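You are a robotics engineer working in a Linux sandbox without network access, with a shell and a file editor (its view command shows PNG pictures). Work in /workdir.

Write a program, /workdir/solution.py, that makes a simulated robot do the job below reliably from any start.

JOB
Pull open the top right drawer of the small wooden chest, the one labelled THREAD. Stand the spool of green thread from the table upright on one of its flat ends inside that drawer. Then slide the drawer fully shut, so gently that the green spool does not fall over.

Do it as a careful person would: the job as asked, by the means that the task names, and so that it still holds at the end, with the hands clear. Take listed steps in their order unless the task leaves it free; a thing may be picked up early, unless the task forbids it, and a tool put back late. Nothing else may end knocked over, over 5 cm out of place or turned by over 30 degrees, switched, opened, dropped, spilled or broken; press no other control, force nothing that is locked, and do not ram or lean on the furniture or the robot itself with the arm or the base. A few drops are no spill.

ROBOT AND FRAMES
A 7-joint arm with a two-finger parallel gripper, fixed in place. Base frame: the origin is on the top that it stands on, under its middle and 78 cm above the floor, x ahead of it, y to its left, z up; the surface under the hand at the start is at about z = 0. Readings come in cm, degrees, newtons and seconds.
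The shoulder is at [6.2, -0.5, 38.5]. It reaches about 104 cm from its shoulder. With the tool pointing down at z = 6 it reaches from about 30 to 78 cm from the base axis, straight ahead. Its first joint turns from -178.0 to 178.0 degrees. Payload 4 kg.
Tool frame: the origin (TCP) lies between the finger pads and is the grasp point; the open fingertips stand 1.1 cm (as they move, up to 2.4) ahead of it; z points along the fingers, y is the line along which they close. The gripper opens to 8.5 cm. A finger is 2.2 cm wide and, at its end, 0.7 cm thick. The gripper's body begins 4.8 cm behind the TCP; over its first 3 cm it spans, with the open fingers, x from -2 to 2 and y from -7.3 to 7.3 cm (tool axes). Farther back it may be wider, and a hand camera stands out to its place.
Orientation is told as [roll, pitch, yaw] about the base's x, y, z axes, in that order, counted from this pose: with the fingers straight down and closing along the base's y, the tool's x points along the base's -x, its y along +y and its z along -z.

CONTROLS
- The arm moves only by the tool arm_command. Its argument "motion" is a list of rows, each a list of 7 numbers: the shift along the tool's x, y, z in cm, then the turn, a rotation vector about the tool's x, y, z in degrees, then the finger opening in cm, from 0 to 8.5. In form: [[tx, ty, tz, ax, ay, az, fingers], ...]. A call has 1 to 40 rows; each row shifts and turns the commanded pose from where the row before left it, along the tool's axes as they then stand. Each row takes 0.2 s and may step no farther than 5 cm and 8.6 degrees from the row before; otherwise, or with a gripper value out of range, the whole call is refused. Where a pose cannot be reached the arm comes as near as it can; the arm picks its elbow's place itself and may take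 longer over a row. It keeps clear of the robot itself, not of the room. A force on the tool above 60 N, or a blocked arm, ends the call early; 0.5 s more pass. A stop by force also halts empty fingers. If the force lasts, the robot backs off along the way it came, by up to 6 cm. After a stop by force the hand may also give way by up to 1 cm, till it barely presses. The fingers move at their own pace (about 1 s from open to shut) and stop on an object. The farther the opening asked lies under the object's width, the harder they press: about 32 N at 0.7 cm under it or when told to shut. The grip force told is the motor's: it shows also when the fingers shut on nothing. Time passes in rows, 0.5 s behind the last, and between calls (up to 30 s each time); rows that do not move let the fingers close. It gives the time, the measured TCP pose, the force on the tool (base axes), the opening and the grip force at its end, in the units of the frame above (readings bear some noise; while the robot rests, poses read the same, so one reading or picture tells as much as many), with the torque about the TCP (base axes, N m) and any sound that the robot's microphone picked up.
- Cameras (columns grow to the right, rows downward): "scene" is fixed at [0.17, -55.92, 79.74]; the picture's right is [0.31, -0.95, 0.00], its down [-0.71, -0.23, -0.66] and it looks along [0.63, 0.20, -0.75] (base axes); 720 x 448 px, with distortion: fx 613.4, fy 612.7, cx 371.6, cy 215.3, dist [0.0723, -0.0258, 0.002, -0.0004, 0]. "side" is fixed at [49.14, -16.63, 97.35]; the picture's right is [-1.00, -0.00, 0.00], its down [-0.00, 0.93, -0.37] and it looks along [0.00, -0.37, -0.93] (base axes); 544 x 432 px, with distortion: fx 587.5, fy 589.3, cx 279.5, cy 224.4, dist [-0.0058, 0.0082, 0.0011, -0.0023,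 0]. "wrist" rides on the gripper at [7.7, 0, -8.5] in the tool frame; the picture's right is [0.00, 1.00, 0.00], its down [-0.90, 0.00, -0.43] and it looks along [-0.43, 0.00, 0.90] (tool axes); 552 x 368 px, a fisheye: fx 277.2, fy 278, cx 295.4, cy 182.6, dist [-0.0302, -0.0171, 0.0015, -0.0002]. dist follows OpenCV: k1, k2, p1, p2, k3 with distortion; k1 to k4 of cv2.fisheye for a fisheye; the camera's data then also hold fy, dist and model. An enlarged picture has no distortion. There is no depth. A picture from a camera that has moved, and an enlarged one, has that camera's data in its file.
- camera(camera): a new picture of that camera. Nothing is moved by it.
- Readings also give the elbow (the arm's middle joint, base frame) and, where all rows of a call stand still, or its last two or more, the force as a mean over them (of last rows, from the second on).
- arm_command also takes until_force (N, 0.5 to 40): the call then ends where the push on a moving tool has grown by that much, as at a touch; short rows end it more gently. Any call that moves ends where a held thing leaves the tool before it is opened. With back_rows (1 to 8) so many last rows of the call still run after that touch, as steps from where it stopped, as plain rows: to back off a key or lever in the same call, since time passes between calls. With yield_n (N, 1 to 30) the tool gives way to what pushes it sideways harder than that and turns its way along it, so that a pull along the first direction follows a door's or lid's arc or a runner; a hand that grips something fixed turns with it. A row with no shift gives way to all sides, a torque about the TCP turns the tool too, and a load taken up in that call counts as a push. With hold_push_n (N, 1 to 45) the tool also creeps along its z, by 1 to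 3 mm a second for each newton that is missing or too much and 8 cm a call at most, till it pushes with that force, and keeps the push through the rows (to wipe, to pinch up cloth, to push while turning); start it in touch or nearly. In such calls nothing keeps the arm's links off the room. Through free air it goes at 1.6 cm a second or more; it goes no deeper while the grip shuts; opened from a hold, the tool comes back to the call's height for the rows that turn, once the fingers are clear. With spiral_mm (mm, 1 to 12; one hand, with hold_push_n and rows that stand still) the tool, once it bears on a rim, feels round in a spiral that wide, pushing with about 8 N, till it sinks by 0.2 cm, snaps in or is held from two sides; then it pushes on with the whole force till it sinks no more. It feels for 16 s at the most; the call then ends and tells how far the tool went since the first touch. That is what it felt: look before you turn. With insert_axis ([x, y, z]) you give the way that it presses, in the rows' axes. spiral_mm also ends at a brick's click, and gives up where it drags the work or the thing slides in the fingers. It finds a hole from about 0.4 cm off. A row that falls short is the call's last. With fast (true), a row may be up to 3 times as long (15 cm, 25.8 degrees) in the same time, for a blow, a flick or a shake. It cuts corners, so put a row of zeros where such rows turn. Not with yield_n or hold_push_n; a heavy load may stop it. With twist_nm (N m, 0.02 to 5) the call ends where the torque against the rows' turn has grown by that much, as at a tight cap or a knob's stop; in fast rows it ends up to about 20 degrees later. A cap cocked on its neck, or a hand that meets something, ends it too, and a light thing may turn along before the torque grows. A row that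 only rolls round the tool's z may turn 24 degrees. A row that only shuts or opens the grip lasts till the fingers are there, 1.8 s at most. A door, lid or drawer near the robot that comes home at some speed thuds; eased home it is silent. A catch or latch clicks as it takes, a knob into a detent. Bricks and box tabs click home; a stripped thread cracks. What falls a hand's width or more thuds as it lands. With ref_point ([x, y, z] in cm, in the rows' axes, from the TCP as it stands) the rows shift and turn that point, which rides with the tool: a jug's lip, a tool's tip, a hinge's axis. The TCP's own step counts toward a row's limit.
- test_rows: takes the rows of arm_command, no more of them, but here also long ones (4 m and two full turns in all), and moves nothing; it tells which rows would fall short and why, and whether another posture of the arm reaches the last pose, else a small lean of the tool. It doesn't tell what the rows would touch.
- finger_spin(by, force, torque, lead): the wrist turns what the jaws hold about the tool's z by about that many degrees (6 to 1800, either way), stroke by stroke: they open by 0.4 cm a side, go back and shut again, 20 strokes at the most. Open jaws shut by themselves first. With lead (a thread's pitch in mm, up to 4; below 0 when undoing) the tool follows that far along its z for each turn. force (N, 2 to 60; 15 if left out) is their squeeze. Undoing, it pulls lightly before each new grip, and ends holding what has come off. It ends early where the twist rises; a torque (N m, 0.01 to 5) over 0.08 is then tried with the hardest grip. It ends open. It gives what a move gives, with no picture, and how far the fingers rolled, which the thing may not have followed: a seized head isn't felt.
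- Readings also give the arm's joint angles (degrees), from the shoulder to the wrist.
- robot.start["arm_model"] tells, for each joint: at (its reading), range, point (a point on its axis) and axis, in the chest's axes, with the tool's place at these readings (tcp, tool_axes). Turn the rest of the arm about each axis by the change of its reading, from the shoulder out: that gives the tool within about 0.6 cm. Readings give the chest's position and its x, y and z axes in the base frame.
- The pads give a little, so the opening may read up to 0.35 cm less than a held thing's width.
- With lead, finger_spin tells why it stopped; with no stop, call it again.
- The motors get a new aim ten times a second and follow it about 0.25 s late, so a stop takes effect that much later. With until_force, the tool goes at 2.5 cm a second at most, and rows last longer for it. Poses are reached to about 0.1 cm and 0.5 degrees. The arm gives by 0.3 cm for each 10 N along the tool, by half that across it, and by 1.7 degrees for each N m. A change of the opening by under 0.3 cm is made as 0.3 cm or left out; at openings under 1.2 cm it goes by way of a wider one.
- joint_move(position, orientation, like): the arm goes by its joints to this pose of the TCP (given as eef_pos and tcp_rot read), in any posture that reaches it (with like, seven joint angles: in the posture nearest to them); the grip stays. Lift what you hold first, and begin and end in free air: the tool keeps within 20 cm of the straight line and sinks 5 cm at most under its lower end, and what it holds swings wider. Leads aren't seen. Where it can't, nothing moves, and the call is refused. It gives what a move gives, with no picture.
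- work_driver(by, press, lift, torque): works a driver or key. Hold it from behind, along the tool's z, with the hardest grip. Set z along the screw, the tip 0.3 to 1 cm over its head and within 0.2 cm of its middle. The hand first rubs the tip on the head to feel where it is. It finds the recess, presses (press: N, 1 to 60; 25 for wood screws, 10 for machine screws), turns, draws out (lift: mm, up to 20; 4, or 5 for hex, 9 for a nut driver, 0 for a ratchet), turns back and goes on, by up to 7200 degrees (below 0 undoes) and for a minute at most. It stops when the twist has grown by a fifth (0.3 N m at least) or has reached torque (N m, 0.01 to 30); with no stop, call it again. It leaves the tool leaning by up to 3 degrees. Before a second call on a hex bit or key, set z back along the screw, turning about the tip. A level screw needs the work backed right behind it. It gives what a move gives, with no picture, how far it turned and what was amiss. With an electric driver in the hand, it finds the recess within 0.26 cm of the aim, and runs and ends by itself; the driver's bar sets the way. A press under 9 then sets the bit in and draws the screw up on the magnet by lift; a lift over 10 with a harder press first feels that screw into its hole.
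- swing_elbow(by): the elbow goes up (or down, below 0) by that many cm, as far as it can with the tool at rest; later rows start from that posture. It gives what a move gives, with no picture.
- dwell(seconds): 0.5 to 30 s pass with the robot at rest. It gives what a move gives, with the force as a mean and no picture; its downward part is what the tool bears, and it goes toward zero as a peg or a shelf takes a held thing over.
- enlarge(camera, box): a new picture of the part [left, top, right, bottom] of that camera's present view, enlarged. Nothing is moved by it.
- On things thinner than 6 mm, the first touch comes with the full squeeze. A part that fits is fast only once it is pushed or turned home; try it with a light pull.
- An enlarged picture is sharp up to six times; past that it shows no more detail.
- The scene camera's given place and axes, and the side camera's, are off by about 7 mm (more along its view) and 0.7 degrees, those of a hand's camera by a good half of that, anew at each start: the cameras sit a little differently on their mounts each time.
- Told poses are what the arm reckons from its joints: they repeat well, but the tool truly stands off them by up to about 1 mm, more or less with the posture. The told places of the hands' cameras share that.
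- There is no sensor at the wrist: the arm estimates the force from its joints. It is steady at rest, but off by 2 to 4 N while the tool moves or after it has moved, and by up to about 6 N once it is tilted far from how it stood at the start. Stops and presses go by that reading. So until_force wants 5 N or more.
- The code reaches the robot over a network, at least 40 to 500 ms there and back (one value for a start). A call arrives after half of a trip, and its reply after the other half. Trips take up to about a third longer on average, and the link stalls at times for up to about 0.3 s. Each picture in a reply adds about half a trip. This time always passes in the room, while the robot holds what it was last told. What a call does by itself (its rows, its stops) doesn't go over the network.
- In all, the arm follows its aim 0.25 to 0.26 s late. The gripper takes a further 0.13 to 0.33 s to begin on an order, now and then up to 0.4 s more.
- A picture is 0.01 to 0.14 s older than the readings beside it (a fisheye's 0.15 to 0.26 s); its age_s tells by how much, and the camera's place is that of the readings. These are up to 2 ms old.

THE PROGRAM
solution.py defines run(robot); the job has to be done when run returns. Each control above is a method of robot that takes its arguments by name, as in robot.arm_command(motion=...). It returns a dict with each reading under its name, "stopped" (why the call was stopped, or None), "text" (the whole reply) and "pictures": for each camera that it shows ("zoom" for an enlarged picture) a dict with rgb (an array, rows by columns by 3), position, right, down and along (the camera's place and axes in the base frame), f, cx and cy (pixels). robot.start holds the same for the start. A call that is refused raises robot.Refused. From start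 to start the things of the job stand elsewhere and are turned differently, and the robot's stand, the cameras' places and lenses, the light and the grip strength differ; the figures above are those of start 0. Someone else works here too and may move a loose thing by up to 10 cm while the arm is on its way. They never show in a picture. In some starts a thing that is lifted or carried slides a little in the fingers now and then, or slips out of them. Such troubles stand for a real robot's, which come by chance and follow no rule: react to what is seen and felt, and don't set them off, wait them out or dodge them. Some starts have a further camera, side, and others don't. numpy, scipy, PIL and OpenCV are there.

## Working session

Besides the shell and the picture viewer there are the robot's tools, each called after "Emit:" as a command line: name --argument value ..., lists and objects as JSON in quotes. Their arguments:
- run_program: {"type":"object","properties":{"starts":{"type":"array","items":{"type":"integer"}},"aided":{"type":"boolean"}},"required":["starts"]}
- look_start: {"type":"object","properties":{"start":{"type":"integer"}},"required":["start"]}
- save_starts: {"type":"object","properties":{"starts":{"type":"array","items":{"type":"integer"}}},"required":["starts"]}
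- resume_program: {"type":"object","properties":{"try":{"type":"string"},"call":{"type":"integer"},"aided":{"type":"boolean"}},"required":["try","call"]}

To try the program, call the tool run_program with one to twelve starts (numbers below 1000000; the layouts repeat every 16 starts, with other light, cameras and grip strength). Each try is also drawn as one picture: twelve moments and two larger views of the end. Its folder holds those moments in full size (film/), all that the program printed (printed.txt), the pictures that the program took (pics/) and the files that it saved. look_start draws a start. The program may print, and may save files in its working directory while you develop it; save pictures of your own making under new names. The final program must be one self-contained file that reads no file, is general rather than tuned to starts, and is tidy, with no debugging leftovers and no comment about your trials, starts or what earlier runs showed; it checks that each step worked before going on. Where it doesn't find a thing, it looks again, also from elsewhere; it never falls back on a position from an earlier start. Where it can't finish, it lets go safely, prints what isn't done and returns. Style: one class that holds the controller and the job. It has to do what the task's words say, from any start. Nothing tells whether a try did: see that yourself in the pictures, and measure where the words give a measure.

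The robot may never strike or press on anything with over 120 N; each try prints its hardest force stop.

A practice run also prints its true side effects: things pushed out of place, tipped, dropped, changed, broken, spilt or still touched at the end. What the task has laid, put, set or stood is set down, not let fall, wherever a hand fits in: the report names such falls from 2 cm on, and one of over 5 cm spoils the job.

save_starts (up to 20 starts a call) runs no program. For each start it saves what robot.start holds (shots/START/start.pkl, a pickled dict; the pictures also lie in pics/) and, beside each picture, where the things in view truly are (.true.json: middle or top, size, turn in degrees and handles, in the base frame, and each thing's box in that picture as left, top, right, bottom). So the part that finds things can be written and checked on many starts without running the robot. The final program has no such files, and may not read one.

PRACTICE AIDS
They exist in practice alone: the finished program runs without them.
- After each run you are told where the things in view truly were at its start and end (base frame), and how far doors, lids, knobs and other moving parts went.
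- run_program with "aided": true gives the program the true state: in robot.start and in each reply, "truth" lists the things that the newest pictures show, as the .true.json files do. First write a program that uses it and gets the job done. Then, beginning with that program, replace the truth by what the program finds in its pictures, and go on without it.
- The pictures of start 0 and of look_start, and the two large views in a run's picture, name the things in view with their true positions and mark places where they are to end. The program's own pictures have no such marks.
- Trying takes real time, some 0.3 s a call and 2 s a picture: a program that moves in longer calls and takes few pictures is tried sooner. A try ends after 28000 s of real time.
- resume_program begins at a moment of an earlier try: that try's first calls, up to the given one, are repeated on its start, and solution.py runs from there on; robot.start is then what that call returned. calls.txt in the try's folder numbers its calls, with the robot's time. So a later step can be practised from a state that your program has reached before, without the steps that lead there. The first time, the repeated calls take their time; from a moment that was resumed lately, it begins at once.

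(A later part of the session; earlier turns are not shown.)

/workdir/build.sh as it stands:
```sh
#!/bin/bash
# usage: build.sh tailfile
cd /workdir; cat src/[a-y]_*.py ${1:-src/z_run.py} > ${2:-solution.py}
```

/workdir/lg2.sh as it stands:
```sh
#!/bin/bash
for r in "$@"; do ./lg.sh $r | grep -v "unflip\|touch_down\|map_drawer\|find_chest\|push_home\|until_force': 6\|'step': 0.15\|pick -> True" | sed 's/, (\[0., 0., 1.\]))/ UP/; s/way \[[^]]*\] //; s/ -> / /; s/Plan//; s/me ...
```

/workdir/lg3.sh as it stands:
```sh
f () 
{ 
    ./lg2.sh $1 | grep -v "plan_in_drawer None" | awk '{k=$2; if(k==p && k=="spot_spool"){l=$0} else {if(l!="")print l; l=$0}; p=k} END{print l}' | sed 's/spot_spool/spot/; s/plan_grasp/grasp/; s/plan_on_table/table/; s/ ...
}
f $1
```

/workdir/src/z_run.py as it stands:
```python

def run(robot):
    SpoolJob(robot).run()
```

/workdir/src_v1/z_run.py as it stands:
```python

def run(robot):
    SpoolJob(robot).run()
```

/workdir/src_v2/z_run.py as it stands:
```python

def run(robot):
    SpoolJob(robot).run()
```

Emit:
run_program --starts '[56,49,55]'

```text
start 56: the program ran to its end; ended at 213 s after 104 calls; force stops 0; side effects: none; picture: runs/021_start56/film.png
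truly, at the start (base frame, cm): thread drawer middle [52.7, -64.6, 9.1], slid to 0.0 (shut 0.0, open 10.5); thread spool middle [43.9, -48.6, 2.2], turned -13.0 degrees; left clip middle [10.3, -34.3, 4.2], turned to 62.0 degrees (shut 0.0, open 95.0); black birthday card middle [12.0, -48.1, 0.6], its own corners [[13.8, -43.1, 0.6], [6.8, -47.4, 0.6], [10.2, -53.0, 0.6], [17.2, -48.7, 0.6]], 100% lying open; right clip middle [0.8, -38.4, 3.6], turned to 96.0 degrees (shut 0.0, open 95.0); champagne powder tub middle [5.6, -36.4, 2.7], turned -157.0 degrees; flower mug sticker middle [26.8, -39.2, 0.8], turned 180.0 degrees; buttons tub left clip middle [2.0, -65.0, 4.1], turned to -0.0 degrees (shut 0.0, open 95.0); green dandelion panel middle [28.1, -42.1, 0.7], its own corners [[31.5, -36.1, 0.7], [23.8, -36.7, 0.7], [24.7, -48.1, 0.7], [32.4, -47.5, 0.7]], 100% lying open; floral paper panel middle [28.3, -41.9, 0.7], its own corners [[32.4, -34.7, 0.6], [22.5, -35.9, 0.6], [24.1, -49.2, 0.7], [34.0, -48.0, 0.7]], 100% lying open; white card layer middle [31.9, -47.9, 0.6], its own corners [[35.2, -39.7, 0.7], [24.8, -42.6, 0.6], [28.5, -56.1, 0.6], [38.9, -53.2, 0.6]], 100% lying open; buttons tub lid middle [2.0, -69.0, 3.9], turned -90.0 degrees; white tape roll middle [17.0, -68.5, 0.7], turned 180.0 degrees; champagne tub lid middle [-9.9, -33.6, 1.2], turned -165.0 degrees; buttons clip tub middle [2.0, -69.0, 2.1], turned -90.0 degrees; buttons tub right clip middle [2.0, -73.0, 4.1], turned to -0.0 degrees (shut 0.0, open 95.0)
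truly, at the end (base frame, cm): thread drawer middle [52.7, -64.6, 9.1], slid to -0.0 (shut 0.0, open 10.5); thread spool middle [52.6, -63.7, 9.9], turned -89.0 degrees; glue stick middle [60.0, -42.0, 4.9], turned 180.0 degrees; ink blending tool middle [53.0, -41.5, 3.4], turned 180.0 degrees; sage ink lid middle [48.5, -32.0, 1.3], turned -175.0 degrees; coral ink lid middle [60.0, -32.0, 1.3], turned 176.0 degrees; sage ink pad middle [48.5, -32.0, 0.8], turned -175.0 degrees; clips drawer middle [65.5, -64.6, 9.1], slid to 0.0 (shut 0.0, open 10.5); coral ink pad middle [60.0, -32.0, 0.8], turned 176.0 degrees; spare drawer middle [52.7, -64.6, 2.5], slid to 0.0 (shut 0.0, open 10.5); wish stamp middle [40.1, -32.6, 0.8], turned 180.0 degrees; white card layer middle [31.9, -47.9, 0.6], its own corners [[35.2, -39.7, 0.7], [24.8, -42.6, 0.6], [28.5, -56.1, 0.6], [38.9, -53.2, 0.6]], 100% lying open; tags drawer middle [65.5, -64.6, 2.5], slid to 0.0 (shut 0.0, open 10.5); hello stamp middle [39.1, -28.9, 0.8], turned 180.0 degrees; clear stamp sheet middle [36.7, -30.8, 0.6], turned -156.0 degrees; marker pen middle [75.0, -41.6, 0.9], turned 175.0 degrees
truly, parts that move: thread drawer slides from 0 (shut) to 105 (open) mm: 0 at the start, 0 to 98.8 on the way, -0 at the end; left clip turns from 0 (shut) to 95 (open) degrees: 62 at the start, 62 to 62 on the way, 62 at the end; right clip turns from 0 (shut) to 95 (open) degrees: 96 at the start, 96 to 96 on the way, 96 at the end; buttons tub left clip turns from 0 (shut) to 95 (open) degrees: -0 at the start, -0 to -0 on the way, -0 at the end; buttons tub right clip turns from 0 (shut) to 95 (open) degrees: -0 at the start, -0 to -0 on the way, -0 at the end; spare drawer slides from 0 (shut) to 105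 (open) mm: 0 at the start, 0 to 0 on the way, 0 at the end; clips drawer slides from 0 (shut) to 105 (open) mm: 0 at the start, 0 to 0 on the way, 0 at the end; tags drawer slides from 0 (shut) to 105 (open) mm: 0 at the start, 0 to 0 on the way, 0 at the end
The green spool stands in the THREAD drawer, and the drawer is shut.

start 49: the program ran to its end; ended at 420 s after 214 calls; force stops 0; side effects: green thread tipped; picture: runs/021_start49/film.png
truly, at the start (base frame, cm): thread drawer middle [52.7, -64.6, 9.1], slid to 0.0 (shut 0.0, open 10.5); thread spool middle [42.6, -43.5, 2.2], turned 124.0 degrees; thread drawer top [52.7, -66.4, 7.7], turned 180.0 degrees; blank black card middle [48.5, -21.5, 0.0], its own corners [[52.4, -18.0, 0.0], [44.2, -18.4, 0.0], [44.6, -25.0, 0.0], [52.8, -24.6, 0.0]], 100% lying open; blank cream card middle [60.0, -21.5, 0.0], its own corners [[64.7, -18.5, 0.0], [55.7, -17.9, 0.0], [55.3, -24.5, 0.0], [64.2, -25.1, 0.0]], 100% lying open; sage ink lid middle [48.5, -32.0, 1.3], turned -175.0 degrees; thread spool middle [65.0, -8.0, 2.2], turned 180.0 degrees; sage ink pad middle [48.5, -32.0, 0.8], turned -175.0 degrees; coral ink lid middle [60.0, -32.0, 1.3], turned 176.0 degrees; thank you stamp middle [36.9, -25.0, 0.8], turned 180.0 degrees; love stamp middle [37.7, -26.8, 0.8], turned 180.0 degrees; hello stamp middle [39.1, -28.9, 0.8], turned 180.0 degrees; coral ink pad middle [60.0, -32.0, 0.8], turned 176.0 degrees; wish stamp middle [40.1, -32.6, 0.8], turned 180.0 degrees; clear stamp sheet middle [36.7, -30.8, 0.6], turned -156.0 degrees; glue stick middle [60.0, -42.0, 4.9], turned 180.0 degrees
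truly, at the end (base frame, cm): thread drawer middle [52.7, -64.6, 9.1], slid to 0.0 (shut 0.0, open 10.5); thread spool middle [52.6, -63.7, 9.9], turned 89.0 degrees; thread drawer top [52.7, -66.4, 7.7], turned 180.0 degrees; glue stick middle [60.0, -42.0, 4.9], turned 180.0 degrees; ink blending tool middle [53.0, -41.5, 3.4], turned 180.0 degrees; clips drawer middle [65.5, -64.6, 9.1], slid to 0.0 (shut 0.0, open 10.5); spare drawer middle [52.7, -64.6, 2.5], slid to 0.0 (shut 0.0, open 10.5); tags drawer middle [65.5, -64.6, 2.5], slid to 0.0 (shut 0.0, open 10.5); sage ink lid middle [48.5, -32.0, 1.3], turned -175.0 degrees; coral ink lid middle [60.0, -32.0, 1.3], turned 176.0 degrees; sage ink pad middle [48.5, -32.0, 0.8], turned -175.0 degrees; coral ink pad middle [60.0, -32.0, 0.8], turned 176.0 degrees; white card layer middle [31.9, -48.1, 0.6], its own corners [[35.3, -39.9, 0.6], [24.9, -42.7, 0.6], [28.5, -56.2, 0.6], [38.9, -53.5, 0.6]], 100% lying open; pen pot middle [36.5, -69.5, 4.9], turned 180.0 degrees; wish stamp middle [40.1, -32.6, 0.8], turned 180.0 degrees; buttons drawer middle [78.3, -64.6, 9.1], slid to 0.0 (shut 0.0, open 10.5)
truly, parts that move: thread drawer slides from 0 (shut) to 105 (open) mm: 0 at the start, 0 to 99.6 on the way, 0 at the end; clips drawer slides from 0 (shut) to 105 (open) mm: 0 at the start, 0 to 0 on the way, 0 at the end; spare drawer slides from 0 (shut) to 105 (open) mm: 0 at the start, 0 to 0 on the way, 0 at the end; tags drawer slides from 0 (shut) to 105 (open) mm: 0 at the start, 0 to 0 on the way, 0 at the end; buttons drawer slides from 0 (shut) to 105 (open) mm: 0 at the start, 0 to 0 on the way, 0 at the end; left clip turns from 0 (shut) to 95 (open) degrees: 62 at the start, 62 to 62 on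 the way, 62 at the end
The green spool stands in the THREAD drawer, and the drawer is shut.

start 55: the program ran to its end; ended at 447 s after 203 calls; force stops 0; side effects: none; picture: runs/021_start55/film.png
truly, at the start (base frame, cm): thread drawer middle [-4.9, -86.5, 9.1], slid to 0.0 (shut 0.0, open 10.5); thread spool middle [-0.4, -71.1, 2.2], turned 11.0 degrees; thread spool middle [43.8, -55.2, 2.2], turned 135.0 degrees; blank black card middle [22.6, -53.0, 0.0], its own corners [[27.9, -53.3, 0.0], [21.8, -47.8, 0.0], [17.4, -52.7, 0.0], [23.5, -58.2, 0.0]], 100% lying open; blank cream card middle [30.8, -61.2, 0.0], its own corners [[36.2, -62.4, 0.0], [30.3, -55.6, 0.0], [25.3, -59.9, 0.0], [31.2, -66.7, 0.0]], 100% lying open; thank you stamp middle [12.0, -47.3, 0.8], turned 135.0 degrees; love stamp middle [11.3, -49.2, 0.8], turned 135.0 degrees; sage ink lid middle [15.2, -60.5, 1.3], turned 140.0 degrees; sage ink pad middle [15.2, -60.5, 0.8], turned 140.0 degrees; coral ink lid middle [23.3, -68.6, 1.3], turned 131.0 degrees; second dandelion stamp middle [7.7, -47.2, 0.8], turned 135.0 degrees; kraft gift tag middle [39.2, -68.9, 0.0], its own corners [[42.9, -69.0, 0.0], [37.6, -64.5, 0.0], [34.6, -67.9, 0.0], [39.8, -72.5, 0.0]], 100% lying open; clear stamp sheet middle [7.7, -51.3, 0.6], turned 159.0 degrees; wish stamp middle [8.9, -54.9, 0.8], turned 135.0 degrees; big dandelion stamp middle [6.4, -45.8, 0.8], turned 135.0 degrees; coral ink pad middle [23.3, -68.6, 0.8], turned 131.0 degrees
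truly, at the end (base frame, cm): thread drawer middle [-4.9, -86.5, 9.1], slid to 0.0 (shut 0.0, open 10.5); thread spool middle [-4.1, -85.9, 9.9], turned 172.0 degrees; glue stick middle [16.3, -75.7, 4.9], turned 135.0 degrees; clips drawer middle [4.2, -95.5, 9.1], slid to 0.0 (shut 0.0, open 10.5); ink blending tool middle [11.7, -70.4, 3.4], turned 135.0 degrees; spare drawer middle [-4.9, -86.5, 2.5], slid to 0.0 (shut 0.0, open 10.5); tags drawer middle [4.2, -95.5, 2.5], slid to 0.0 (shut 0.0, open 10.5); sage ink lid middle [15.2, -60.5, 1.3], turned 140.0 degrees; pen pot middle [-19.8, -78.5, 4.9], turned 135.0 degrees; coral ink lid middle [23.3, -68.6, 1.3], turned 131.0 degrees; sage ink pad middle [15.2, -60.5, 0.8], turned 140.0 degrees; white card layer middle [-8.1, -59.9, 0.6], its own corners [[0.0, -56.4, 0.6], [-9.4, -51.1, 0.6], [-16.2, -63.4, 0.6], [-6.8, -68.6, 0.6]], 100% lying open; coral ink pad middle [23.3, -68.6, 0.8], turned 131.0 degrees; buttons drawer middle [13.3, -104.6, 9.1], slid to 0.0 (shut 0.0, open 10.5); wish stamp middle [8.9, -54.9, 0.8], turned 135.0 degrees; large ivory card sheet middle [21.0, -94.3, 0.0], its own corners [[33.6, -96.9, 0.0], [18.3, -81.7, 0.0], [8.4, -91.6, 0.0], [23.7, -106.8, 0.0]], 100% lying open
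truly, parts that move: thread drawer slides from 0 (shut) to 105 (open) mm: 0 at the start, 0 to 99.7 on the way, 0 at the end; left clip turns from 0 (shut) to 95 (open) degrees: 62 at the start, 62 to 62 on the way, 62 at the end; spare drawer slides from 0 (shut) to 105 (open) mm: 0 at the start, 0 to 0 on the way, 0 at the end; clips drawer slides from 0 (shut) to 105 (open) mm: 0 at the start, 0 to 0 on the way, 0 at the end; tags drawer slides from 0 (shut) to 105 (open) mm: 0 at the start, 0 to 0 on the way, 0 at the end; peg jaw turns from 0 (shut) to 9 (open) degrees: -0 at the start, -0 to -0 on the way, -0 at the end; peg jaw turns from 0 (shut) to 9 (open) degrees: -0 at the start, -0 to -0 on the way, -0 at the end; peg jaw turns from 0 (shut) to 9 (open) degrees: -0 at the start, -0 to -0 on the way, -0 at the end
The green spool stands in the THREAD drawer, and the drawer is shut.
```

```bash
cd /workdir && ./lg3.sh 021_start49 | cut -c1-150; ./lg3.sh 021_start55 | cut -c1-150
```

```text
== 021_start49
18s slide True 0.00
18s spot -10.19 15.4 2.15 UP 
SCENARIO 'table' 35 4
18s grasp -10.17 15.59 4.42 head 85 lean 20 op 5.0 room 2.00 
44s slide True 10.04 # 7
63s track_spool None 
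68s pick False #..16
84s spot -5.56 9.74 2.15 UP 
84s grasp -6.99 9.59 4.85 head -174 lean 64 op 3.9 room 1.32 
84s grasp -5.59 9.92 4.42 head 100 lean 20 op 5.0 room 2.00 # 17
DROP at -12.42 8.9 10.85 None
133s still_held False None
133s pick False #..25
170s spot -18.54 11.21 3.2 -0. -0. -1. 
170s grasp -18.49 11.39 5.46 head 75 lean 20 op 5.0 room 2.00 
170s grasp -18.49 11.39 5.46 head 75 lean 20 op 5.0 room 2.00 # 31
184s track_spool None 
184s pick False #..37
217s spot -18.55 11.17 2.94 -0. -0. -1. 
217s grasp -18.42 11.3 5.2 head 45 lean 20 op 5.0 room 2.00 
217s grasp -18.42 11.3 5.2 head 45 lean 20 op 5.0 room 2.00 # 43
230s track_spool None 
230s pick False #..49
264s spot -18.5 11.25 3.18 -0. -0. -1. 
264s grasp -18.68 11.3 5.45 head 165 lean 20 op 5.0 room 2.00 
264s grasp -18.68 11.3 5.45 head 165 lean 20 op 5.0 room 2.00 # 55
281s track_spool None 
281s pick False #..61
316s spot -18.54 11.19 3.12 -0. -0. -1. 
316s grasp -18.36 11.24 5.39 head 15 lean 20 op 5.0 room 2.00 
316s grasp -18.36 11.24 5.39 head 15 lean 20 op 5.0 room 2.00 # 67
351s held -0.58 0. 2.35 -0.34 -0. 0.94
351s plan_in_drawer -0.05 5.5 12.26 head 101 lean 20 op 4.2 room 1.02 # 71
358s held -0.6 0. 2.4 -0.34 -0. 0.94
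373s release 0.06 5.25 9.94 #..77
390s spot -0.11 5.24 9.85 -0. -0. -1. 
418s slide True 0.06
== 021_start55
31s slide True 0.00
31s spot -7.71 8.15 2.15 UP 
SCENARIO 'pick2' 30 0
31s grasp -7.83 8.29 4.42 head 131 lean 20 op 5.0 room 2.00 # 6
53s track_spool None 
59s pick False #..13
74s spot 2.19 8.16 2.15 UP 
74s grasp 2.05 8.3 4.42 head 136 lean 20 op 5.0 room 2.00 # 14
102s held -0.65 -0. 2.19 0.34 0. -0.94
102s table -8.64 16.92 4.43 head 165 lean 20 op 4.2 room 2.00 # 18
106s held -0.63 0. 2.14 0.34 -0. -0.94
126s release -8.45 16.81 2.15 #..23
144s spot -8.46 16.92 2.15 UP 
144s grasp -8.5 17.1 4.42 head 105 lean 20 op 5.0 room 2.00 
167s slide True 9.88 # 25
DROP at -8.69 16.92 19.49 None
205s still_held False None
205s pick False #..34
257s spot -21.16 15.35 2.05 0.91 0.41 0. 
257s grasp -20.42 15.68 3.64 head -156 lean -33 op 5.0 room 2.00 
257s grasp -20.42 15.68 3.64 head -156 lean -33 op 5.0 room 2.00 # 41
296s held 0.35 0. 1.68 0.84 -0. -0.55
296s table -10.53 15.29 2.78 head -166 lean 57 op 4.2 room 2.00 # 45
304s held 0.43 0. 1.62 0.84 -0. -0.55
324s release -8.93 15.62 2.48 #..51
348s spot -8.97 15.6 2.15 UP 
348s grasp -8.92 15.78 4.42 head 74 lean 20 op 5.0 room 2.00 
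348s grasp -9.02 15.79 4.42 head 104 lean 20 op 5.0 room 2.00 # 52
375s held -0.56 -0. 1.99 0.35 0. -0.94
375s plan_in_drawer -0.04 5.24 11.91 head 103 lean 20 op 4.2 room 0.67 # 56
380s held -0.62 0. 2.13 0.35 0. -0.94
396s release 0.1 5.02 9.89 #..62
415s spot 0.13 5.14 9.85 UP 
444s slide True 0.00
```

```bash
cd /workdir && rm -rf src_v3 && cp -r src src_v3 && ./build.sh && awk 'length>100{print FILENAME": "FNR}' solution.py; python3 -m pyflakes solution.py 2>/dev/null; python3 - <<'E'
import re,ast
s=open('solution.py').read()
t=ast.parse(s)
for n in t.body:
    if isinstance(n,ast.Assign):
        for x in ast.walk(n.targets[0]):
            if isinstance(x,ast.Name) and len(re.findall(r'\b'+x.id+r'\b',s))<2: print('unused',x.id)
    if isinstance(n,ast.ClassDef):
        for m in n.body:
            if isinstance(m,ast.FunctionDef) and m.name!='__init__' and len(re.findall(r'\.'+m.name+r'\b',s))<1: print('unused m',m.name)
print(len(s.splitlines()))
E
grep -n "open(\|pickle\|print(" solution.py; sed -n 30,55p solution.py
```

```text
1370
244:            print("The wrist stays in its other posture.")
954:        extra = [self.look_into_drawer()] if self.is_open() else []
968:        if spool and self.is_open():
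975:        if spool is None and self.is_open():
1150:    def is_open(self):
1199:            if seen and (self.is_open() if goal else self.slide < 0.25):
1316:            if (stored is not None and self.is_open() and self.upright(spool)
1325:            if plan and self.upright(spool) and not self.is_open():
1337:                if self.is_open():
1362:            print("The green spool stands in the THREAD drawer, and the drawer is shut.")
1364:            done = 2 if stored else int(self.is_open())
1365:            print(f"Not done: {', '.join(steps[done:])} ({error}).")
LABEL_SIZE = (5.0, 1.2)
LABEL_TINT = np.array([0.04, 0.0, -0.05])
KNOB = np.array([0.0, 1.75, 9.7])
KNOB_WIDTH = 1.8
DRAWER_FLOOR = 7.7
DRAWER_INNER = 5.2
DRAWER_OPEN = 10.0

# Shape of a spool. Its axis points to the end that has the hole.
SPOOL_RADIUS = 1.4
SPOOL_HALF = 2.15
THREAD_RADIUS = 1.25
THREAD_HALF = 1.85
HOLE_RADIUS = 0.33

# Widths that the fingers reach across a spool (they sink into the thread) and over its ends.
LEAST_GRIP = 1.2
GRIP_ACROSS = (LEAST_GRIP, 3.2)
GRIP_BY_ENDS = (3.7, 4.9)

# Where to look for the spool: in front of the drawer first, then around it.
SEARCH_SPOTS = np.array([[0.0, 8.0, 3.0], [-18.0, 10.0, 3.0], [17.0, 12.0, 3.0],
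                         [0.0, 27.0, 3.0], [-22.0, 26.0, 3.0], [20.0, 32.0, 3.0]])

# Where to take pictures of a place from: heading, elevation, distance and rolls of the hand.
STATIONS = ((92, 50, 38, (0, -35, 15)), (120, 58, 33, (0,)), (75, 66, 32, (0,)))
```

Emit:
run_program --starts '[100,101,102,103,104,105,106,107]'

```text
start 100: the program ran to its end; ended at 207 s after 104 calls; force stops 0; side effects: none; picture: runs/022_start100/film.png
truly, at the start (base frame, cm): thread drawer middle [47.7, -59.6, 9.1], slid to 0.0 (shut 0.0, open 10.5); thread spool middle [52.3, -43.4, 2.2], turned -166.0 degrees; glue stick middle [55.0, -37.0, 4.9], turned -180.0 degrees; coral ink lid middle [55.0, -27.0, 1.3], turned 176.0 degrees; sage ink lid middle [43.5, -27.0, 1.3], turned -175.0 degrees; coral ink pad middle [55.0, -27.0, 0.8], turned 176.0 degrees; sage ink pad middle [43.5, -27.0, 0.8], turned -175.0 degrees; ink blending tool middle [48.0, -36.5, 3.4], turned 180.0 degrees; blank cream card middle [55.0, -16.5, 0.0], its own corners [[59.7, -13.5, 0.0], [50.7, -12.9, 0.0], [50.3, -19.5, 0.0], [59.3, -20.1, 0.0]], 100% lying open; blank black card middle [43.5, -16.5, 0.0], its own corners [[47.4, -13.0, 0.0], [39.2, -13.4, 0.0], [39.6, -20.0, 0.0], [47.8, -19.6, 0.0]], 100% lying open; wish stamp middle [35.1, -27.6, 0.8], turned 180.0 degrees; hello stamp middle [34.1, -23.9, 0.8], turned 180.0 degrees; thanks wood stamp middle [66.0, -25.5, 1.3], turned -174.0 degrees; love stamp middle [32.7, -21.8, 0.8], turned 180.0 degrees; thank you stamp middle [31.9, -20.0, 0.8], turned 180.0 degrees; clear stamp sheet middle [31.7, -25.8, 0.6], turned -156.0 degrees
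truly, at the end (base frame, cm): thread drawer middle [47.7, -59.6, 9.1], slid to 0.0 (shut 0.0, open 10.5); thread spool middle [47.6, -58.6, 9.9], turned 69.0 degrees; glue stick middle [55.0, -37.0, 4.9], turned -180.0 degrees; ink blending tool middle [48.0, -36.5, 3.4], turned 180.0 degrees; clips drawer middle [60.5, -59.6, 9.1], slid to 0.0 (shut 0.0, open 10.5); spare drawer middle [47.7, -59.6, 2.5], slid to 0.0 (shut 0.0, open 10.5); tags drawer middle [60.5, -59.6, 2.5], slid to 0.0 (shut 0.0, open 10.5); sage ink lid middle [43.5, -27.0, 1.3], turned -175.0 degrees; coral ink lid middle [55.0, -27.0, 1.3], turned 176.0 degrees; sage ink pad middle [43.5, -27.0, 0.8], turned -175.0 degrees; coral ink pad middle [55.0, -27.0, 0.8], turned 176.0 degrees; pen pot middle [31.5, -64.5, 4.9], turned 180.0 degrees; white card layer middle [26.9, -42.9, 0.6], its own corners [[30.2, -34.7, 0.7], [19.8, -37.6, 0.6], [23.5, -51.1, 0.6], [33.9, -48.2, 0.6]], 100% lying open; wish stamp middle [35.1, -27.6, 0.8], turned 180.0 degrees; buttons drawer middle [73.3, -59.6, 9.1], slid to 0.0 (shut 0.0, open 10.5); marker pen middle [70.0, -36.6, 0.9], turned 175.0 degrees
truly, parts that move: thread drawer slides from 0 (shut) to 105 (open) mm: 0 at the start, 0 to 97.1 on the way, 0 at the end; clips drawer slides from 0 (shut) to 105 (open) mm: 0 at the start, 0 to 0 on the way, 0 at the end; spare drawer slides from 0 (shut) to 105 (open) mm: 0 at the start, 0 to 0 on the way, 0 at the end; tags drawer slides from 0 (shut) to 105 (open) mm: 0 at the start, 0 to 0 on the way, 0 at the end; buttons drawer slides from 0 (shut) to 105 (open) mm: 0 at the start, 0 to 0 on the way, 0 at the end
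The green spool stands in the THREAD drawer, and the drawer is shut.

start 101: the program ran to its end; ended at 247 s after 109 calls; force stops 0; side effects: none; picture: runs/022_start101/film.png
truly, at the start (base frame, cm): thread drawer middle [-4.9, -79.4, 9.1], slid to 0.0 (shut 0.0, open 10.5); thread spool middle [13.4, -75.4, 2.2], turned 118.0 degrees; thread spool middle [43.8, -48.1, 2.2], turned 135.0 degrees; blank cream card middle [30.8, -54.1, 0.0], its own corners [[36.2, -55.3, 0.0], [30.3, -48.5, 0.0], [25.3, -52.9, 0.0], [31.2, -59.7, 0.0]], 100% lying open; blank black card middle [22.6, -46.0, 0.0], its own corners [[27.9, -46.3, 0.0], [21.8, -40.8, 0.0], [17.4, -45.7, 0.0], [23.5, -51.2, 0.0]], 100% lying open; kraft gift tag middle [39.2, -61.9, 0.0], its own corners [[42.9, -62.0, 0.0], [37.6, -57.4, 0.0], [34.6, -60.9, 0.0], [39.8, -65.4, 0.0]], 100% lying open; thank you stamp middle [12.0, -40.3, 0.8], turned 135.0 degrees; coral ink lid middle [23.3, -61.5, 1.3], turned 131.0 degrees; sage ink lid middle [15.2, -53.4, 1.3], turned 140.0 degrees; love stamp middle [11.3, -42.1, 0.8], turned 135.0 degrees; coral ink pad middle [23.3, -61.5, 0.8], turned 131.0 degrees; sage ink pad middle [15.2, -53.4, 0.8], turned 140.0 degrees; hello stamp middle [10.8, -44.5, 0.8], turned 135.0 degrees; thanks wood stamp middle [32.2, -68.2, 1.3], turned 141.0 degrees
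truly, at the end (base frame, cm): thread drawer middle [-4.9, -79.4, 9.1], slid to 0.0 (shut 0.0, open 10.5); thread spool middle [-4.4, -78.7, 9.9], turned 50.0 degrees; glue stick middle [16.3, -68.6, 4.9], turned 135.0 degrees; ink blending tool middle [11.7, -63.3, 3.4], turned 135.0 degrees; clips drawer middle [4.2, -88.4, 9.1], slid to 0.0 (shut 0.0, open 10.5); spare drawer middle [-4.9, -79.4, 2.5], slid to 0.0 (shut 0.0, open 10.5); tags drawer middle [4.2, -88.4, 2.5], slid to 0.0 (shut 0.0, open 10.5); sage ink lid middle [15.2, -53.4, 1.3], turned 140.0 degrees; coral ink lid middle [23.3, -61.5, 1.3], turned 131.0 degrees; sage ink pad middle [15.2, -53.4, 0.8], turned 140.0 degrees; coral ink pad middle [23.3, -61.5, 0.8], turned 131.0 degrees; white card layer middle [-7.8, -52.9, 0.6], its own corners [[0.4, -49.5, 0.7], [-9.0, -44.1, 0.6], [-15.9, -56.3, 0.6], [-6.6, -61.6, 0.6]], 100% lying open; pen pot middle [-19.8, -71.4, 4.9], turned 135.0 degrees; wish stamp middle [8.9, -47.8, 0.8], turned 135.0 degrees; buttons drawer middle [13.2, -97.5, 9.1], slid to 0.0 (shut 0.0, open 10.5); marker pen middle [27.2, -78.9, 0.9], turned 130.0 degrees
truly, parts that move: thread drawer slides from 0 (shut) to 105 (open) mm: 0 at the start, 0 to 97.4 on the way, 0 at the end; clips drawer slides from 0 (shut) to 105 (open) mm: 0 at the start, 0 to 0 on the way, 0 at the end; tags drawer slides from 0 (shut) to 105 (open) mm: 0 at the start, 0 to 0 on the way, 0 at the end; buttons drawer slides from 0 (shut) to 105 (open) mm: 0 at the start, 0 to 0 on the way, 0 at the end; spare drawer slides from 0 (shut) to 105 (open) mm: 0 at the start, 0 to 0 on the way, 0 at the end; erasers drawer slides from 0 (shut) to 105 (open) mm: 0 at the start, 0 to 0 on the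 way, 0 at the end; peg jaw turns from 0 (shut) to 9 (open) degrees: -0 at the start, -0 to -0 on the way, -0 at the end; peg jaw turns from 0 (shut) to 9 (open) degrees: -0 at the start, -0 to -0 on the way, -0 at the end
The green spool stands in the THREAD drawer, and the drawer is shut.

start 102: the program ran to its end; ended at 186 s after 94 calls; force stops 0; side effects: none; picture: runs/022_start102/film.png
truly, at the start (base frame, cm): thread drawer middle [-4.9, -79.4, 9.1], slid to 0.0 (shut 0.0, open 10.5); thread spool middle [1.7, -65.2, 2.2], turned -93.0 degrees; thread drawer top [-6.2, -80.7, 7.7], turned 135.0 degrees; black birthday card middle [-21.9, -39.0, 0.6], its own corners [[-17.2, -36.7, 0.6], [-25.1, -34.8, 0.6], [-26.7, -41.2, 0.6], [-18.7, -43.1, 0.6]], 100% lying open; right clip middle [-23.1, -24.2, 3.6], turned to 96.0 degrees (shut 0.0, open 95.0); left clip middle [-13.4, -28.0, 4.2], turned to 62.0 degrees (shut 0.0, open 95.0); buttons tub left clip middle [-41.0, -43.8, 4.1], turned to -0.0 degrees (shut 0.0, open 95.0); champagne powder tub middle [-18.2, -26.2, 2.7], turned 158.0 degrees; buttons tub lid middle [-43.8, -46.7, 3.9], turned -135.0 degrees; buttons clip tub middle [-43.8, -46.7, 2.1], turned -135.0 degrees; white tape roll middle [-32.9, -56.9, 0.7], turned 135.0 degrees; buttons tub right clip middle [-46.7, -49.5, 4.1], turned to -0.0 degrees (shut 0.0, open 95.0); green dandelion panel middle [-6.3, -46.1, 0.7], its own corners [[0.3, -44.3, 0.7], [-5.5, -39.3, 0.7], [-12.9, -47.9, 0.7], [-7.1, -52.9, 0.7]], 100% lying open; flower mug sticker middle [-5.2, -43.2, 0.8], turned 135.0 degrees; floral paper panel middle [-6.1, -46.1, 0.7], its own corners [[2.0, -44.0, 0.6], [-5.9, -37.8, 0.6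], [-14.2, -48.3, 0.7], [-6.3, -54.4, 0.7]], 100% lying open; spare tub left clip middle [-50.9, -33.9, 4.1], turned to -0.0 degrees (shut 0.0, open 95.0)
truly, at the end (base frame, cm): thread drawer middle [-4.9, -79.4, 9.1], slid to -0.0 (shut 0.0, open 10.5); thread spool middle [-4.8, -79.3, 9.9], turned -154.0 degrees; clips drawer middle [4.2, -88.4, 9.1], slid to 0.0 (shut 0.0, open 10.5); glue stick middle [16.3, -68.6, 4.9], turned 135.0 degrees; spare drawer middle [-4.9, -79.4, 2.5], slid to 0.0 (shut 0.0, open 10.5); ink blending tool middle [11.7, -63.3, 3.4], turned 135.0 degrees; tags drawer middle [4.2, -88.4, 2.5], slid to 0.0 (shut 0.0, open 10.5); pen pot middle [-19.8, -71.4, 4.9], turned 135.0 degrees; sage ink lid middle [15.2, -53.4, 1.3], turned 140.0 degrees; white card layer middle [-7.8, -52.9, 0.6], its own corners [[0.4, -49.5, 0.7], [-9.0, -44.1, 0.6], [-15.9, -56.3, 0.6], [-6.6, -61.6, 0.6]], 100% lying open; buttons drawer middle [13.2, -97.5, 9.1], slid to 0.0 (shut 0.0, open 10.5); coral ink lid middle [23.3, -61.5, 1.3], turned 131.0 degrees; sage ink pad middle [15.2, -53.4, 0.8], turned 140.0 degrees; coral ink pad middle [23.3, -61.5, 0.8], turned 131.0 degrees; large ivory card sheet middle [21.0, -87.2, 0.0], its own corners [[33.6, -89.9, 0.0], [18.3, -74.6, 0.0], [8.4, -84.5, 0.0], [23.7, -99.8, 0.0]], 100% lying open; wish stamp middle [8.9, -47.8, 0.8], turned 135.0 degrees
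truly, parts that move: thread drawer slides from 0 (shut) to 105 (open) mm: 0 at the start, 0 to 98.1 on the way, -0 at the end; right clip turns from 0 (shut) to 95 (open) degrees: 96 at the start, 96 to 96 on the way, 96 at the end; left clip turns from 0 (shut) to 95 (open) degrees: 62 at the start, 62 to 62 on the way, 62 at the end; buttons tub left clip turns from 0 (shut) to 95 (open) degrees: -0 at the start, -0 to -0 on the way, -0 at the end; buttons tub right clip turns from 0 (shut) to 95 (open) degrees: -0 at the start, -0 to -0 on the way, -0 at the end; spare tub left clip turns from 0 (shut) to 95 (open) degrees: -0 at the start, -0 to -0 on the way, -0 at the end; spare drawer slides from 0 (shut) to 105 (open) mm: 0 at the start, 0 to 0 on the way, 0 at the end; clips drawer slides from 0 (shut) to 105 (open) mm: 0 at the start, 0 to 0 on the way, 0 at the end
The green spool stands in the THREAD drawer, and the drawer is shut.

start 103: the program ran to its end; ended at 216 s after 106 calls; force stops 0; side effects: none; picture: runs/022_start103/film.png
truly, at the start (base frame, cm): thread drawer middle [-4.9, -86.5, 9.1], slid to 0.0 (shut 0.0, open 10.5); thread spool middle [-0.4, -71.1, 2.2], turned 11.0 degrees; thread spool middle [43.8, -55.2, 2.2], turned 135.0 degrees; blank black card middle [22.6, -53.0, 0.0], its own corners [[27.9, -53.3, 0.0], [21.8, -47.8, 0.0], [17.4, -52.7, 0.0], [23.5, -58.2, 0.0]], 100% lying open; blank cream card middle [30.8, -61.2, 0.0], its own corners [[36.2, -62.4, 0.0], [30.3, -55.6, 0.0], [25.3, -59.9, 0.0], [31.2, -66.7, 0.0]], 100% lying open; thank you stamp middle [12.0, -47.3, 0.8], turned 135.0 degrees; kraft gift tag middle [39.2, -68.9, 0.0], its own corners [[42.9, -69.0, 0.0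], [37.6, -64.5, 0.0], [34.6, -67.9, 0.0], [39.8, -72.5, 0.0]], 100% lying open; love stamp middle [11.3, -49.2, 0.8], turned 135.0 degrees; sage ink lid middle [15.2, -60.5, 1.3], turned 140.0 degrees; hello stamp middle [10.8, -51.6, 0.8], turned 135.0 degrees; sage ink pad middle [15.2, -60.5, 0.8], turned 140.0 degrees; coral ink lid middle [23.3, -68.6, 1.3], turned 131.0 degrees; coral ink pad middle [23.3, -68.6, 0.8], turned 131.0 degrees; second dandelion stamp middle [7.7, -47.2, 0.8], turned 135.0 degrees; wish stamp middle [8.9, -54.9, 0.8], turned 135.0 degrees; clear stamp sheet middle [7.7, -51.3, 0.6], turned 159.0 degrees
truly, at the end (base frame, cm): thread drawer middle [-4.9, -86.5, 9.1], slid to 0.0 (shut 0.0, open 10.5); thread spool middle [-4.0, -85.6, 9.9], turned -16.0 degrees; glue stick middle [16.3, -75.7, 4.9], turned 135.0 degrees; clips drawer middle [4.2, -95.5, 9.1], slid to 0.0 (shut 0.0, open 10.5); ink blending tool middle [11.7, -70.4, 3.4], turned 135.0 degrees; spare drawer middle [-4.9, -86.5, 2.5], slid to 0.0 (shut 0.0, open 10.5); tags drawer middle [4.2, -95.5, 2.5], slid to 0.0 (shut 0.0, open 10.5); spare gift tag middle [1.1, -95.0, 1.1], its own corners [[1.4, -91.4, 1.1], [-3.5, -96.3, 1.1], [-0.3, -99.6, 1.1], [4.7, -94.6, 1.1]], 100% lying open; sage ink lid middle [15.2, -60.5, 1.3], turned 140.0 degrees; spare gift tag middle [4.7, -98.6, 1.1], its own corners [[5.1, -95.0, 1.1], [0.1, -100.0, 1.1], [3.4, -103.2, 1.1], [8.3, -98.3, 1.1]], 100% lying open; pen pot middle [-19.8, -78.5, 4.9], turned 135.0 degrees; coral ink lid middle [23.3, -68.6, 1.3], turned 131.0 degrees; sage ink pad middle [15.2, -60.5, 0.8], turned 140.0 degrees; white card layer middle [-7.8, -59.9, 0.6], its own corners [[0.4, -56.5, 0.7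], [-9.0, -51.2, 0.6], [-15.9, -63.4, 0.6], [-6.6, -68.7, 0.6]], 100% lying open; coral ink pad middle [23.3, -68.6, 0.8], turned 131.0 degrees; buttons drawer middle [13.2, -104.6, 9.1], slid to 0.0 (shut 0.0, open 10.5)
truly, parts that move: thread drawer slides from 0 (shut) to 105 (open) mm: 0 at the start, 0 to 98.9 on the way, 0 at the end; left clip turns from 0 (shut) to 95 (open) degrees: 62 at the start, 62 to 62 on the way, 62 at the end; spare drawer slides from 0 (shut) to 105 (open) mm: 0 at the start, 0 to 0 on the way, 0 at the end; clips drawer slides from 0 (shut) to 105 (open) mm: 0 at the start, 0 to 0 on the way, 0 at the end; tags drawer slides from 0 (shut) to 105 (open) mm: 0 at the start, 0 to 0 on the way, 0 at the end; peg jaw turns from 0 (shut) to 9 (open) degrees: -0 at the start, -0 to -0 on the way, -0 at the end; buttons drawer slides from 0 (shut) to 105 (open) mm: 0 at the start, 0 to 0 on the way, 0 at the end
The green spool stands in the THREAD drawer, and the drawer is shut.

start 104: the program ran to its end; ended at 210 s after 103 calls; force stops 0; side effects: none; picture: runs/022_start104/film.png
truly, at the start (base frame, cm): thread drawer middle [52.7, -64.6, 9.1], slid to 0.0 (shut 0.0, open 10.5); thread spool middle [43.9, -48.6, 2.2], turned -13.0 degrees; blank black card middle [48.5, -21.5, 0.0], its own corners [[52.4, -18.0, 0.0], [44.2, -18.4, 0.0], [44.6, -25.0, 0.0], [52.8, -24.6, 0.0]], 100% lying open; sage ink lid middle [48.5, -32.0, 1.3], turned -175.0 degrees; blank cream card middle [60.0, -21.5, 0.0], its own corners [[64.7, -18.5, 0.0], [55.7, -17.9, 0.0], [55.3, -24.5, 0.0], [64.2, -25.1, 0.0]], 100% lying open; sage ink pad middle [48.5, -32.0, 0.8], turned -175.0 degrees; coral ink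 lid middle [60.0, -32.0, 1.3], turned 176.0 degrees; thank you stamp middle [36.9, -25.0, 0.8], turned 180.0 degrees; love stamp middle [37.7, -26.8, 0.8], turned 180.0 degrees; hello stamp middle [39.1, -28.9, 0.8], turned 180.0 degrees; thread spool middle [65.0, -8.0, 2.2], turned 180.0 degrees; coral ink pad middle [60.0, -32.0, 0.8], turned 176.0 degrees; wish stamp middle [40.1, -32.6, 0.8], turned 180.0 degrees; clear stamp sheet middle [36.7, -30.8, 0.6], turned -156.0 degrees; second dandelion stamp middle [33.8, -28.0, 0.8], turned 180.0 degrees; glue stick middle [60.0, -42.0, 4.9], turned 180.0 degrees
truly, at the end (base frame, cm): thread drawer middle [52.7, -64.6, 9.1], slid to 0.0 (shut 0.0, open 10.5); thread spool middle [52.7, -63.7, 9.9], turned 4.0 degrees; glue stick middle [60.0, -42.0, 4.9], turned 180.0 degrees; ink blending tool middle [53.0, -41.5, 3.4], turned 180.0 degrees; clips drawer middle [65.5, -64.6, 9.1], slid to 0.0 (shut 0.0, open 10.5); spare drawer middle [52.7, -64.6, 2.5], slid to 0.0 (shut 0.0, open 10.5); tags drawer middle [65.5, -64.6, 2.5], slid to 0.0 (shut 0.0, open 10.5); sage ink lid middle [48.5, -32.0, 1.3], turned -175.0 degrees; coral ink lid middle [60.0, -32.0, 1.3], turned 176.0 degrees; sage ink pad middle [48.5, -32.0, 0.8], turned -175.0 degrees; coral ink pad middle [60.0, -32.0, 0.8], turned 176.0 degrees; pen pot middle [36.5, -69.5, 4.9], turned 180.0 degrees; white card layer middle [31.9, -47.9, 0.6], its own corners [[35.2, -39.7, 0.7], [24.8, -42.6, 0.6], [28.5, -56.1, 0.6], [38.9, -53.2, 0.6]], 100% lying open; wish stamp middle [40.1, -32.6, 0.8], turned 180.0 degrees; buttons drawer middle [78.3, -64.6, 9.1], slid to 0.0 (shut 0.0, open 10.5); marker pen middle [75.0, -41.6, 0.9], turned 175.0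 degrees
truly, parts that move: thread drawer slides from 0 (shut) to 105 (open) mm: 0 at the start, 0 to 97 on the way, 0 at the end; spare drawer slides from 0 (shut) to 105 (open) mm: 0 at the start, 0 to 0 on the way, 0 at the end; clips drawer slides from 0 (shut) to 105 (open) mm: 0 at the start, 0 to 0 on the way, 0 at the end; tags drawer slides from 0 (shut) to 105 (open) mm: 0 at the start, 0 to 0 on the way, 0 at the end; buttons drawer slides from 0 (shut) to 105 (open) mm: 0 at the start, 0 to 0 on the way, 0 at the end
The green spool stands in the THREAD drawer, and the drawer is shut.

start 105: the program ran to its end; ended at 152 s after 71 calls; force stops 0; side effects: none; picture: runs/022_start105/film.png
truly, at the start (base frame, cm): thread drawer middle [52.7, -64.6, 9.1], slid to 0.0 (shut 0.0, open 10.5); thread spool middle [42.0, -52.7, 2.2], turned 27.0 degrees; thread drawer top [52.7, -66.4, 7.7], turned -180.0 degrees; blank black card middle [48.5, -21.5, 0.0], its own corners [[52.4, -18.0, 0.0], [44.2, -18.4, 0.0], [44.6, -25.0, 0.0], [52.8, -24.6, 0.0]], 100% lying open; sage ink lid middle [48.5, -32.0, 1.3], turned -175.0 degrees; sage ink pad middle [48.5, -32.0, 0.8], turned -175.0 degrees; blank cream card middle [60.0, -21.5, 0.0], its own corners [[64.7, -18.5, 0.0], [55.7, -17.9, 0.0], [55.3, -24.5, 0.0], [64.3, -25.1, 0.0]], 100% lying open; coral ink lid middle [60.0, -32.0, 1.3], turned 176.0 degrees; love stamp middle [37.7, -26.8, 0.8], turned 180.0 degrees; thank you stamp middle [36.9, -25.0, 0.8], turned 180.0 degrees; wish stamp middle [40.1, -32.6, 0.8], turned 180.0 degrees; coral ink pad middle [60.0, -32.0, 0.8], turned 176.0 degrees; glue stick middle [60.0, -42.0, 4.9], turned -180.0 degrees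; clear stamp sheet middle [36.7, -30.8, 0.6], turned -156.0 degrees; ink blending tool middle [53.0, -41.5, 3.4], turned 180.0 degrees; second dandelion stamp middle [33.8, -28.0, 0.8], turned 180.0 degrees
truly, at the end (base frame, cm): thread drawer middle [52.7, -64.6, 9.1], slid to -0.0 (shut 0.0, open 10.5); thread spool middle [52.6, -64.6, 9.9], turned -27.0 degrees; glue stick middle [60.0, -42.0, 4.9], turned -180.0 degrees; ink blending tool middle [53.0, -41.5, 3.4], turned 180.0 degrees; clips drawer middle [65.5, -64.6, 9.1], slid to 0.0 (shut 0.0, open 10.5); spare drawer middle [52.7, -64.6, 2.5], slid to 0.0 (shut 0.0, open 10.5); tags drawer middle [65.5, -64.6, 2.5], slid to 0.0 (shut 0.0, open 10.5); sage ink lid middle [48.5, -32.0, 1.3], turned -175.0 degrees; coral ink lid middle [60.0, -32.0, 1.3], turned 176.0 degrees; sage ink pad middle [48.5, -32.0, 0.8], turned -175.0 degrees; coral ink pad middle [60.0, -32.0, 0.8], turned 176.0 degrees; white card layer middle [31.9, -47.9, 0.6], its own corners [[35.2, -39.7, 0.7], [24.8, -42.6, 0.6], [28.5, -56.1, 0.6], [38.9, -53.2, 0.6]], 100% lying open; pen pot middle [36.5, -69.5, 4.9], turned 180.0 degrees; wish stamp middle [40.1, -32.6, 0.8], turned 180.0 degrees; buttons drawer middle [78.3, -64.6, 9.1], slid to 0.0 (shut 0.0, open 10.5); marker pen middle [75.0, -41.6, 0.9], turned 175.0 degrees
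truly, parts that move: thread drawer slides from 0 (shut) to 105 (open) mm: 0 at the start, 0 to 96.8 on the way, -0 at the end; clips drawer slides from 0 (shut) to 105 (open) mm: 0 at the start, 0 to 0 on the way, 0 at the end; spare drawer slides from 0 (shut) to 105 (open) mm: 0 at the start, 0 to 0 on the way, 0 at the end; tags drawer slides from 0 (shut) to 105 (open) mm: 0 at the start, 0 to 0 on the way, 0 at the end; buttons drawer slides from 0 (shut) to 105 (open) mm: 0 at the start, 0 to 0 on the way, 0 at the end
The green spool stands in the THREAD drawer, and the drawer is shut.

start 106: the program ran to its end; ended at 206 s after 103 calls; force stops 0; side effects: none; picture: runs/022_start106/film.png
truly, at the start (base frame, cm): thread drawer middle [47.7, -59.6, 9.1], slid to 0.0 (shut 0.0, open 10.5); thread spool middle [40.8, -44.3, 2.2], turned -94.0 degrees; glue stick middle [55.0, -37.0, 4.9], turned -180.0 degrees; sage ink lid middle [43.5, -27.0, 1.3], turned -175.0 degrees; coral ink lid middle [55.0, -27.0, 1.3], turned 176.0 degrees; ink blending tool middle [48.0, -36.5, 3.4], turned 180.0 degrees; sage ink pad middle [43.5, -27.0, 0.8], turned -175.0 degrees; coral ink pad middle [55.0, -27.0, 0.8], turned 176.0 degrees; blank black card middle [43.5, -16.5, 0.0], its own corners [[47.4, -13.0, 0.0], [39.2, -13.4, 0.0], [39.6, -20.0, 0.0], [47.8, -19.6, 0.0]], 100% lying open; blank cream card middle [55.0, -16.5, 0.0], its own corners [[59.7, -13.5, 0.0], [50.7, -12.9, 0.0], [50.3, -19.5, 0.0], [59.3, -20.1, 0.0]], 100% lying open; wish stamp middle [35.1, -27.6, 0.8], turned 180.0 degrees; hello stamp middle [34.1, -23.9, 0.8], turned 180.0 degrees; love stamp middle [32.7, -21.8, 0.8], turned 180.0 degrees;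 thanks wood stamp middle [66.0, -25.5, 1.3], turned -174.0 degrees; thank you stamp middle [31.9, -20.0, 0.8], turned 180.0 degrees; clear stamp sheet middle [31.7, -25.8, 0.6], turned -156.0 degrees
truly, at the end (base frame, cm): thread drawer middle [47.7, -59.6, 9.1], slid to 0.0 (shut 0.0, open 10.5); thread spool middle [47.7, -58.7, 9.9], turned -76.0 degrees; glue stick middle [55.0, -37.0, 4.9], turned -180.0 degrees; ink blending tool middle [48.0, -36.5, 3.4], turned 180.0 degrees; clips drawer middle [60.5, -59.6, 9.1], slid to 0.0 (shut 0.0, open 10.5); spare drawer middle [47.7, -59.6, 2.5], slid to 0.0 (shut 0.0, open 10.5); tags drawer middle [60.5, -59.6, 2.5], slid to 0.0 (shut 0.0, open 10.5); sage ink lid middle [43.5, -27.0, 1.3], turned -175.0 degrees; coral ink lid middle [55.0, -27.0, 1.3], turned 176.0 degrees; sage ink pad middle [43.5, -27.0, 0.8], turned -175.0 degrees; coral ink pad middle [55.0, -27.0, 0.8], turned 176.0 degrees; pen pot middle [31.5, -64.5, 4.9], turned 180.0 degrees; white card layer middle [26.9, -42.9, 0.6], its own corners [[30.2, -34.7, 0.7], [19.8, -37.6, 0.6], [23.5, -51.1, 0.6], [33.9, -48.2, 0.6]], 100% lying open; buttons drawer middle [73.3, -59.6, 9.1], slid to 0.0 (shut 0.0, open 10.5); wish stamp middle [35.1, -27.6, 0.8], turned 180.0 degrees; marker pen middle [70.0, -36.6, 0.9], turned 175.0 degrees
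truly, parts that move: thread drawer slides from 0 (shut) to 105 (open) mm: 0 at the start, 0 to 98.9 on the way, 0 at the end; spare drawer slides from 0 (shut) to 105 (open) mm: 0 at the start, 0 to 0 on the way, 0 at the end; clips drawer slides from 0 (shut) to 105 (open) mm: 0 at the start, 0 to 0 on the way, 0 at the end; tags drawer slides from 0 (shut) to 105 (open) mm: 0 at the start, 0 to 0 on the way, 0 at the end; buttons drawer slides from 0 (shut) to 105 (open) mm: 0 at the start, 0 to 0 on the way, 0 at the end
The green spool stands in the THREAD drawer, and the drawer is shut.

start 107: the program ran to its end; ended at 174 s after 78 calls; force stops 0; side effects: none; picture: runs/022_start107/film.png
truly, at the start (base frame, cm): thread drawer middle [-1.3, -82.9, 9.1], slid to 0.0 (shut 0.0, open 10.5); thread spool middle [4.6, -64.1, 2.2], turned -56.0 degrees; blank black card middle [26.2, -49.5, 0.0], its own corners [[31.4, -49.8, 0.0], [25.3, -44.3, 0.0], [20.9, -49.2, 0.0], [27.0, -54.7, 0.0]], 100% lying open; thank you stamp middle [15.5, -43.8, 0.8], turned 135.0 degrees; love stamp middle [14.8, -45.7, 0.8], turned 135.0 degrees; hello stamp middle [14.3, -48.0, 0.8], turned 135.0 degrees; second dandelion stamp middle [11.2, -43.7, 0.8], turned 135.0 degrees; big dandelion stamp middle [9.9, -42.3, 0.8], turned 135.0 degrees; clear stamp sheet middle [11.2, -47.7, 0.6], turned 159.0 degrees; sage ink lid middle [18.7, -56.9, 1.3], turned 140.0 degrees; wish stamp middle [12.4, -51.4, 0.8], turned 135.0 degrees; sage ink pad middle [18.7, -56.9, 0.8], turned 140.0 degrees; puffball stamp middle [7.0, -47.0, 0.8], turned 135.0 degrees; blank cream card middle [34.3, -57.6, 0.0], its own corners [[39.7, -58.9, 0.0], [33.8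, -52.1, 0.0], [28.9, -56.4, 0.0], [34.8, -63.2, 0.0]], 100% lying open; thread spool middle [47.4, -51.6, 2.2], turned 135.0 degrees; coral ink lid middle [26.9, -65.1, 1.3], turned 131.0 degrees
truly, at the end (base frame, cm): thread drawer middle [-1.3, -82.9, 9.1], slid to 0.0 (shut 0.0, open 10.5); thread spool middle [-1.2, -82.9, 9.9], turned -24.0 degrees; glue stick middle [19.8, -72.1, 4.9], turned 135.0 degrees; ink blending tool middle [15.2, -66.8, 3.4], turned 135.0 degrees; sage ink lid middle [18.7, -56.9, 1.3], turned 140.0 degrees; coral ink lid middle [26.9, -65.1, 1.3], turned 131.0 degrees; sage ink pad middle [18.7, -56.9, 0.8], turned 140.0 degrees; clips drawer middle [7.7, -92.0, 9.1], slid to 0.0 (shut 0.0, open 10.5); coral ink pad middle [26.9, -65.1, 0.8], turned 131.0 degrees; spare drawer middle [-1.3, -82.9, 2.5], slid to 0.0 (shut 0.0, open 10.5); wish stamp middle [12.4, -51.4, 0.8], turned 135.0 degrees; tags drawer middle [7.7, -92.0, 2.5], slid to 0.0 (shut 0.0, open 10.5); white card layer middle [-4.3, -56.4, 0.6], its own corners [[3.9, -53.0, 0.7], [-5.5, -47.7, 0.6], [-12.4, -59.8, 0.6], [-3.0, -65.2, 0.6]], 100% lying open; hello stamp middle [14.3, -48.0, 0.8], turned 135.0 degrees; clear stamp sheet middle [11.2, -47.7, 0.6], turned 159.0 degrees; marker pen middle [30.7, -82.4, 0.9], turned 130.0 degrees
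truly, parts that move: thread drawer slides from 0 (shut) to 105 (open) mm: 0 at the start, 0 to 99.4 on the way, 0 at the end; clips drawer slides from 0 (shut) to 105 (open) mm: 0 at the start, 0 to 0 on the way, 0 at the end; spare drawer slides from 0 (shut) to 105 (open) mm: 0 at the start, 0 to 0 on the way, 0 at the end; tags drawer slides from 0 (shut) to 105 (open) mm: 0 at the start, 0 to 0 on the way, 0 at the end; buttons drawer slides from 0 (shut) to 105 (open) mm: 0 at the start, 0 to 0 on the way, 0 at the end
The green spool stands in the THREAD drawer, and the drawer is shut.
```

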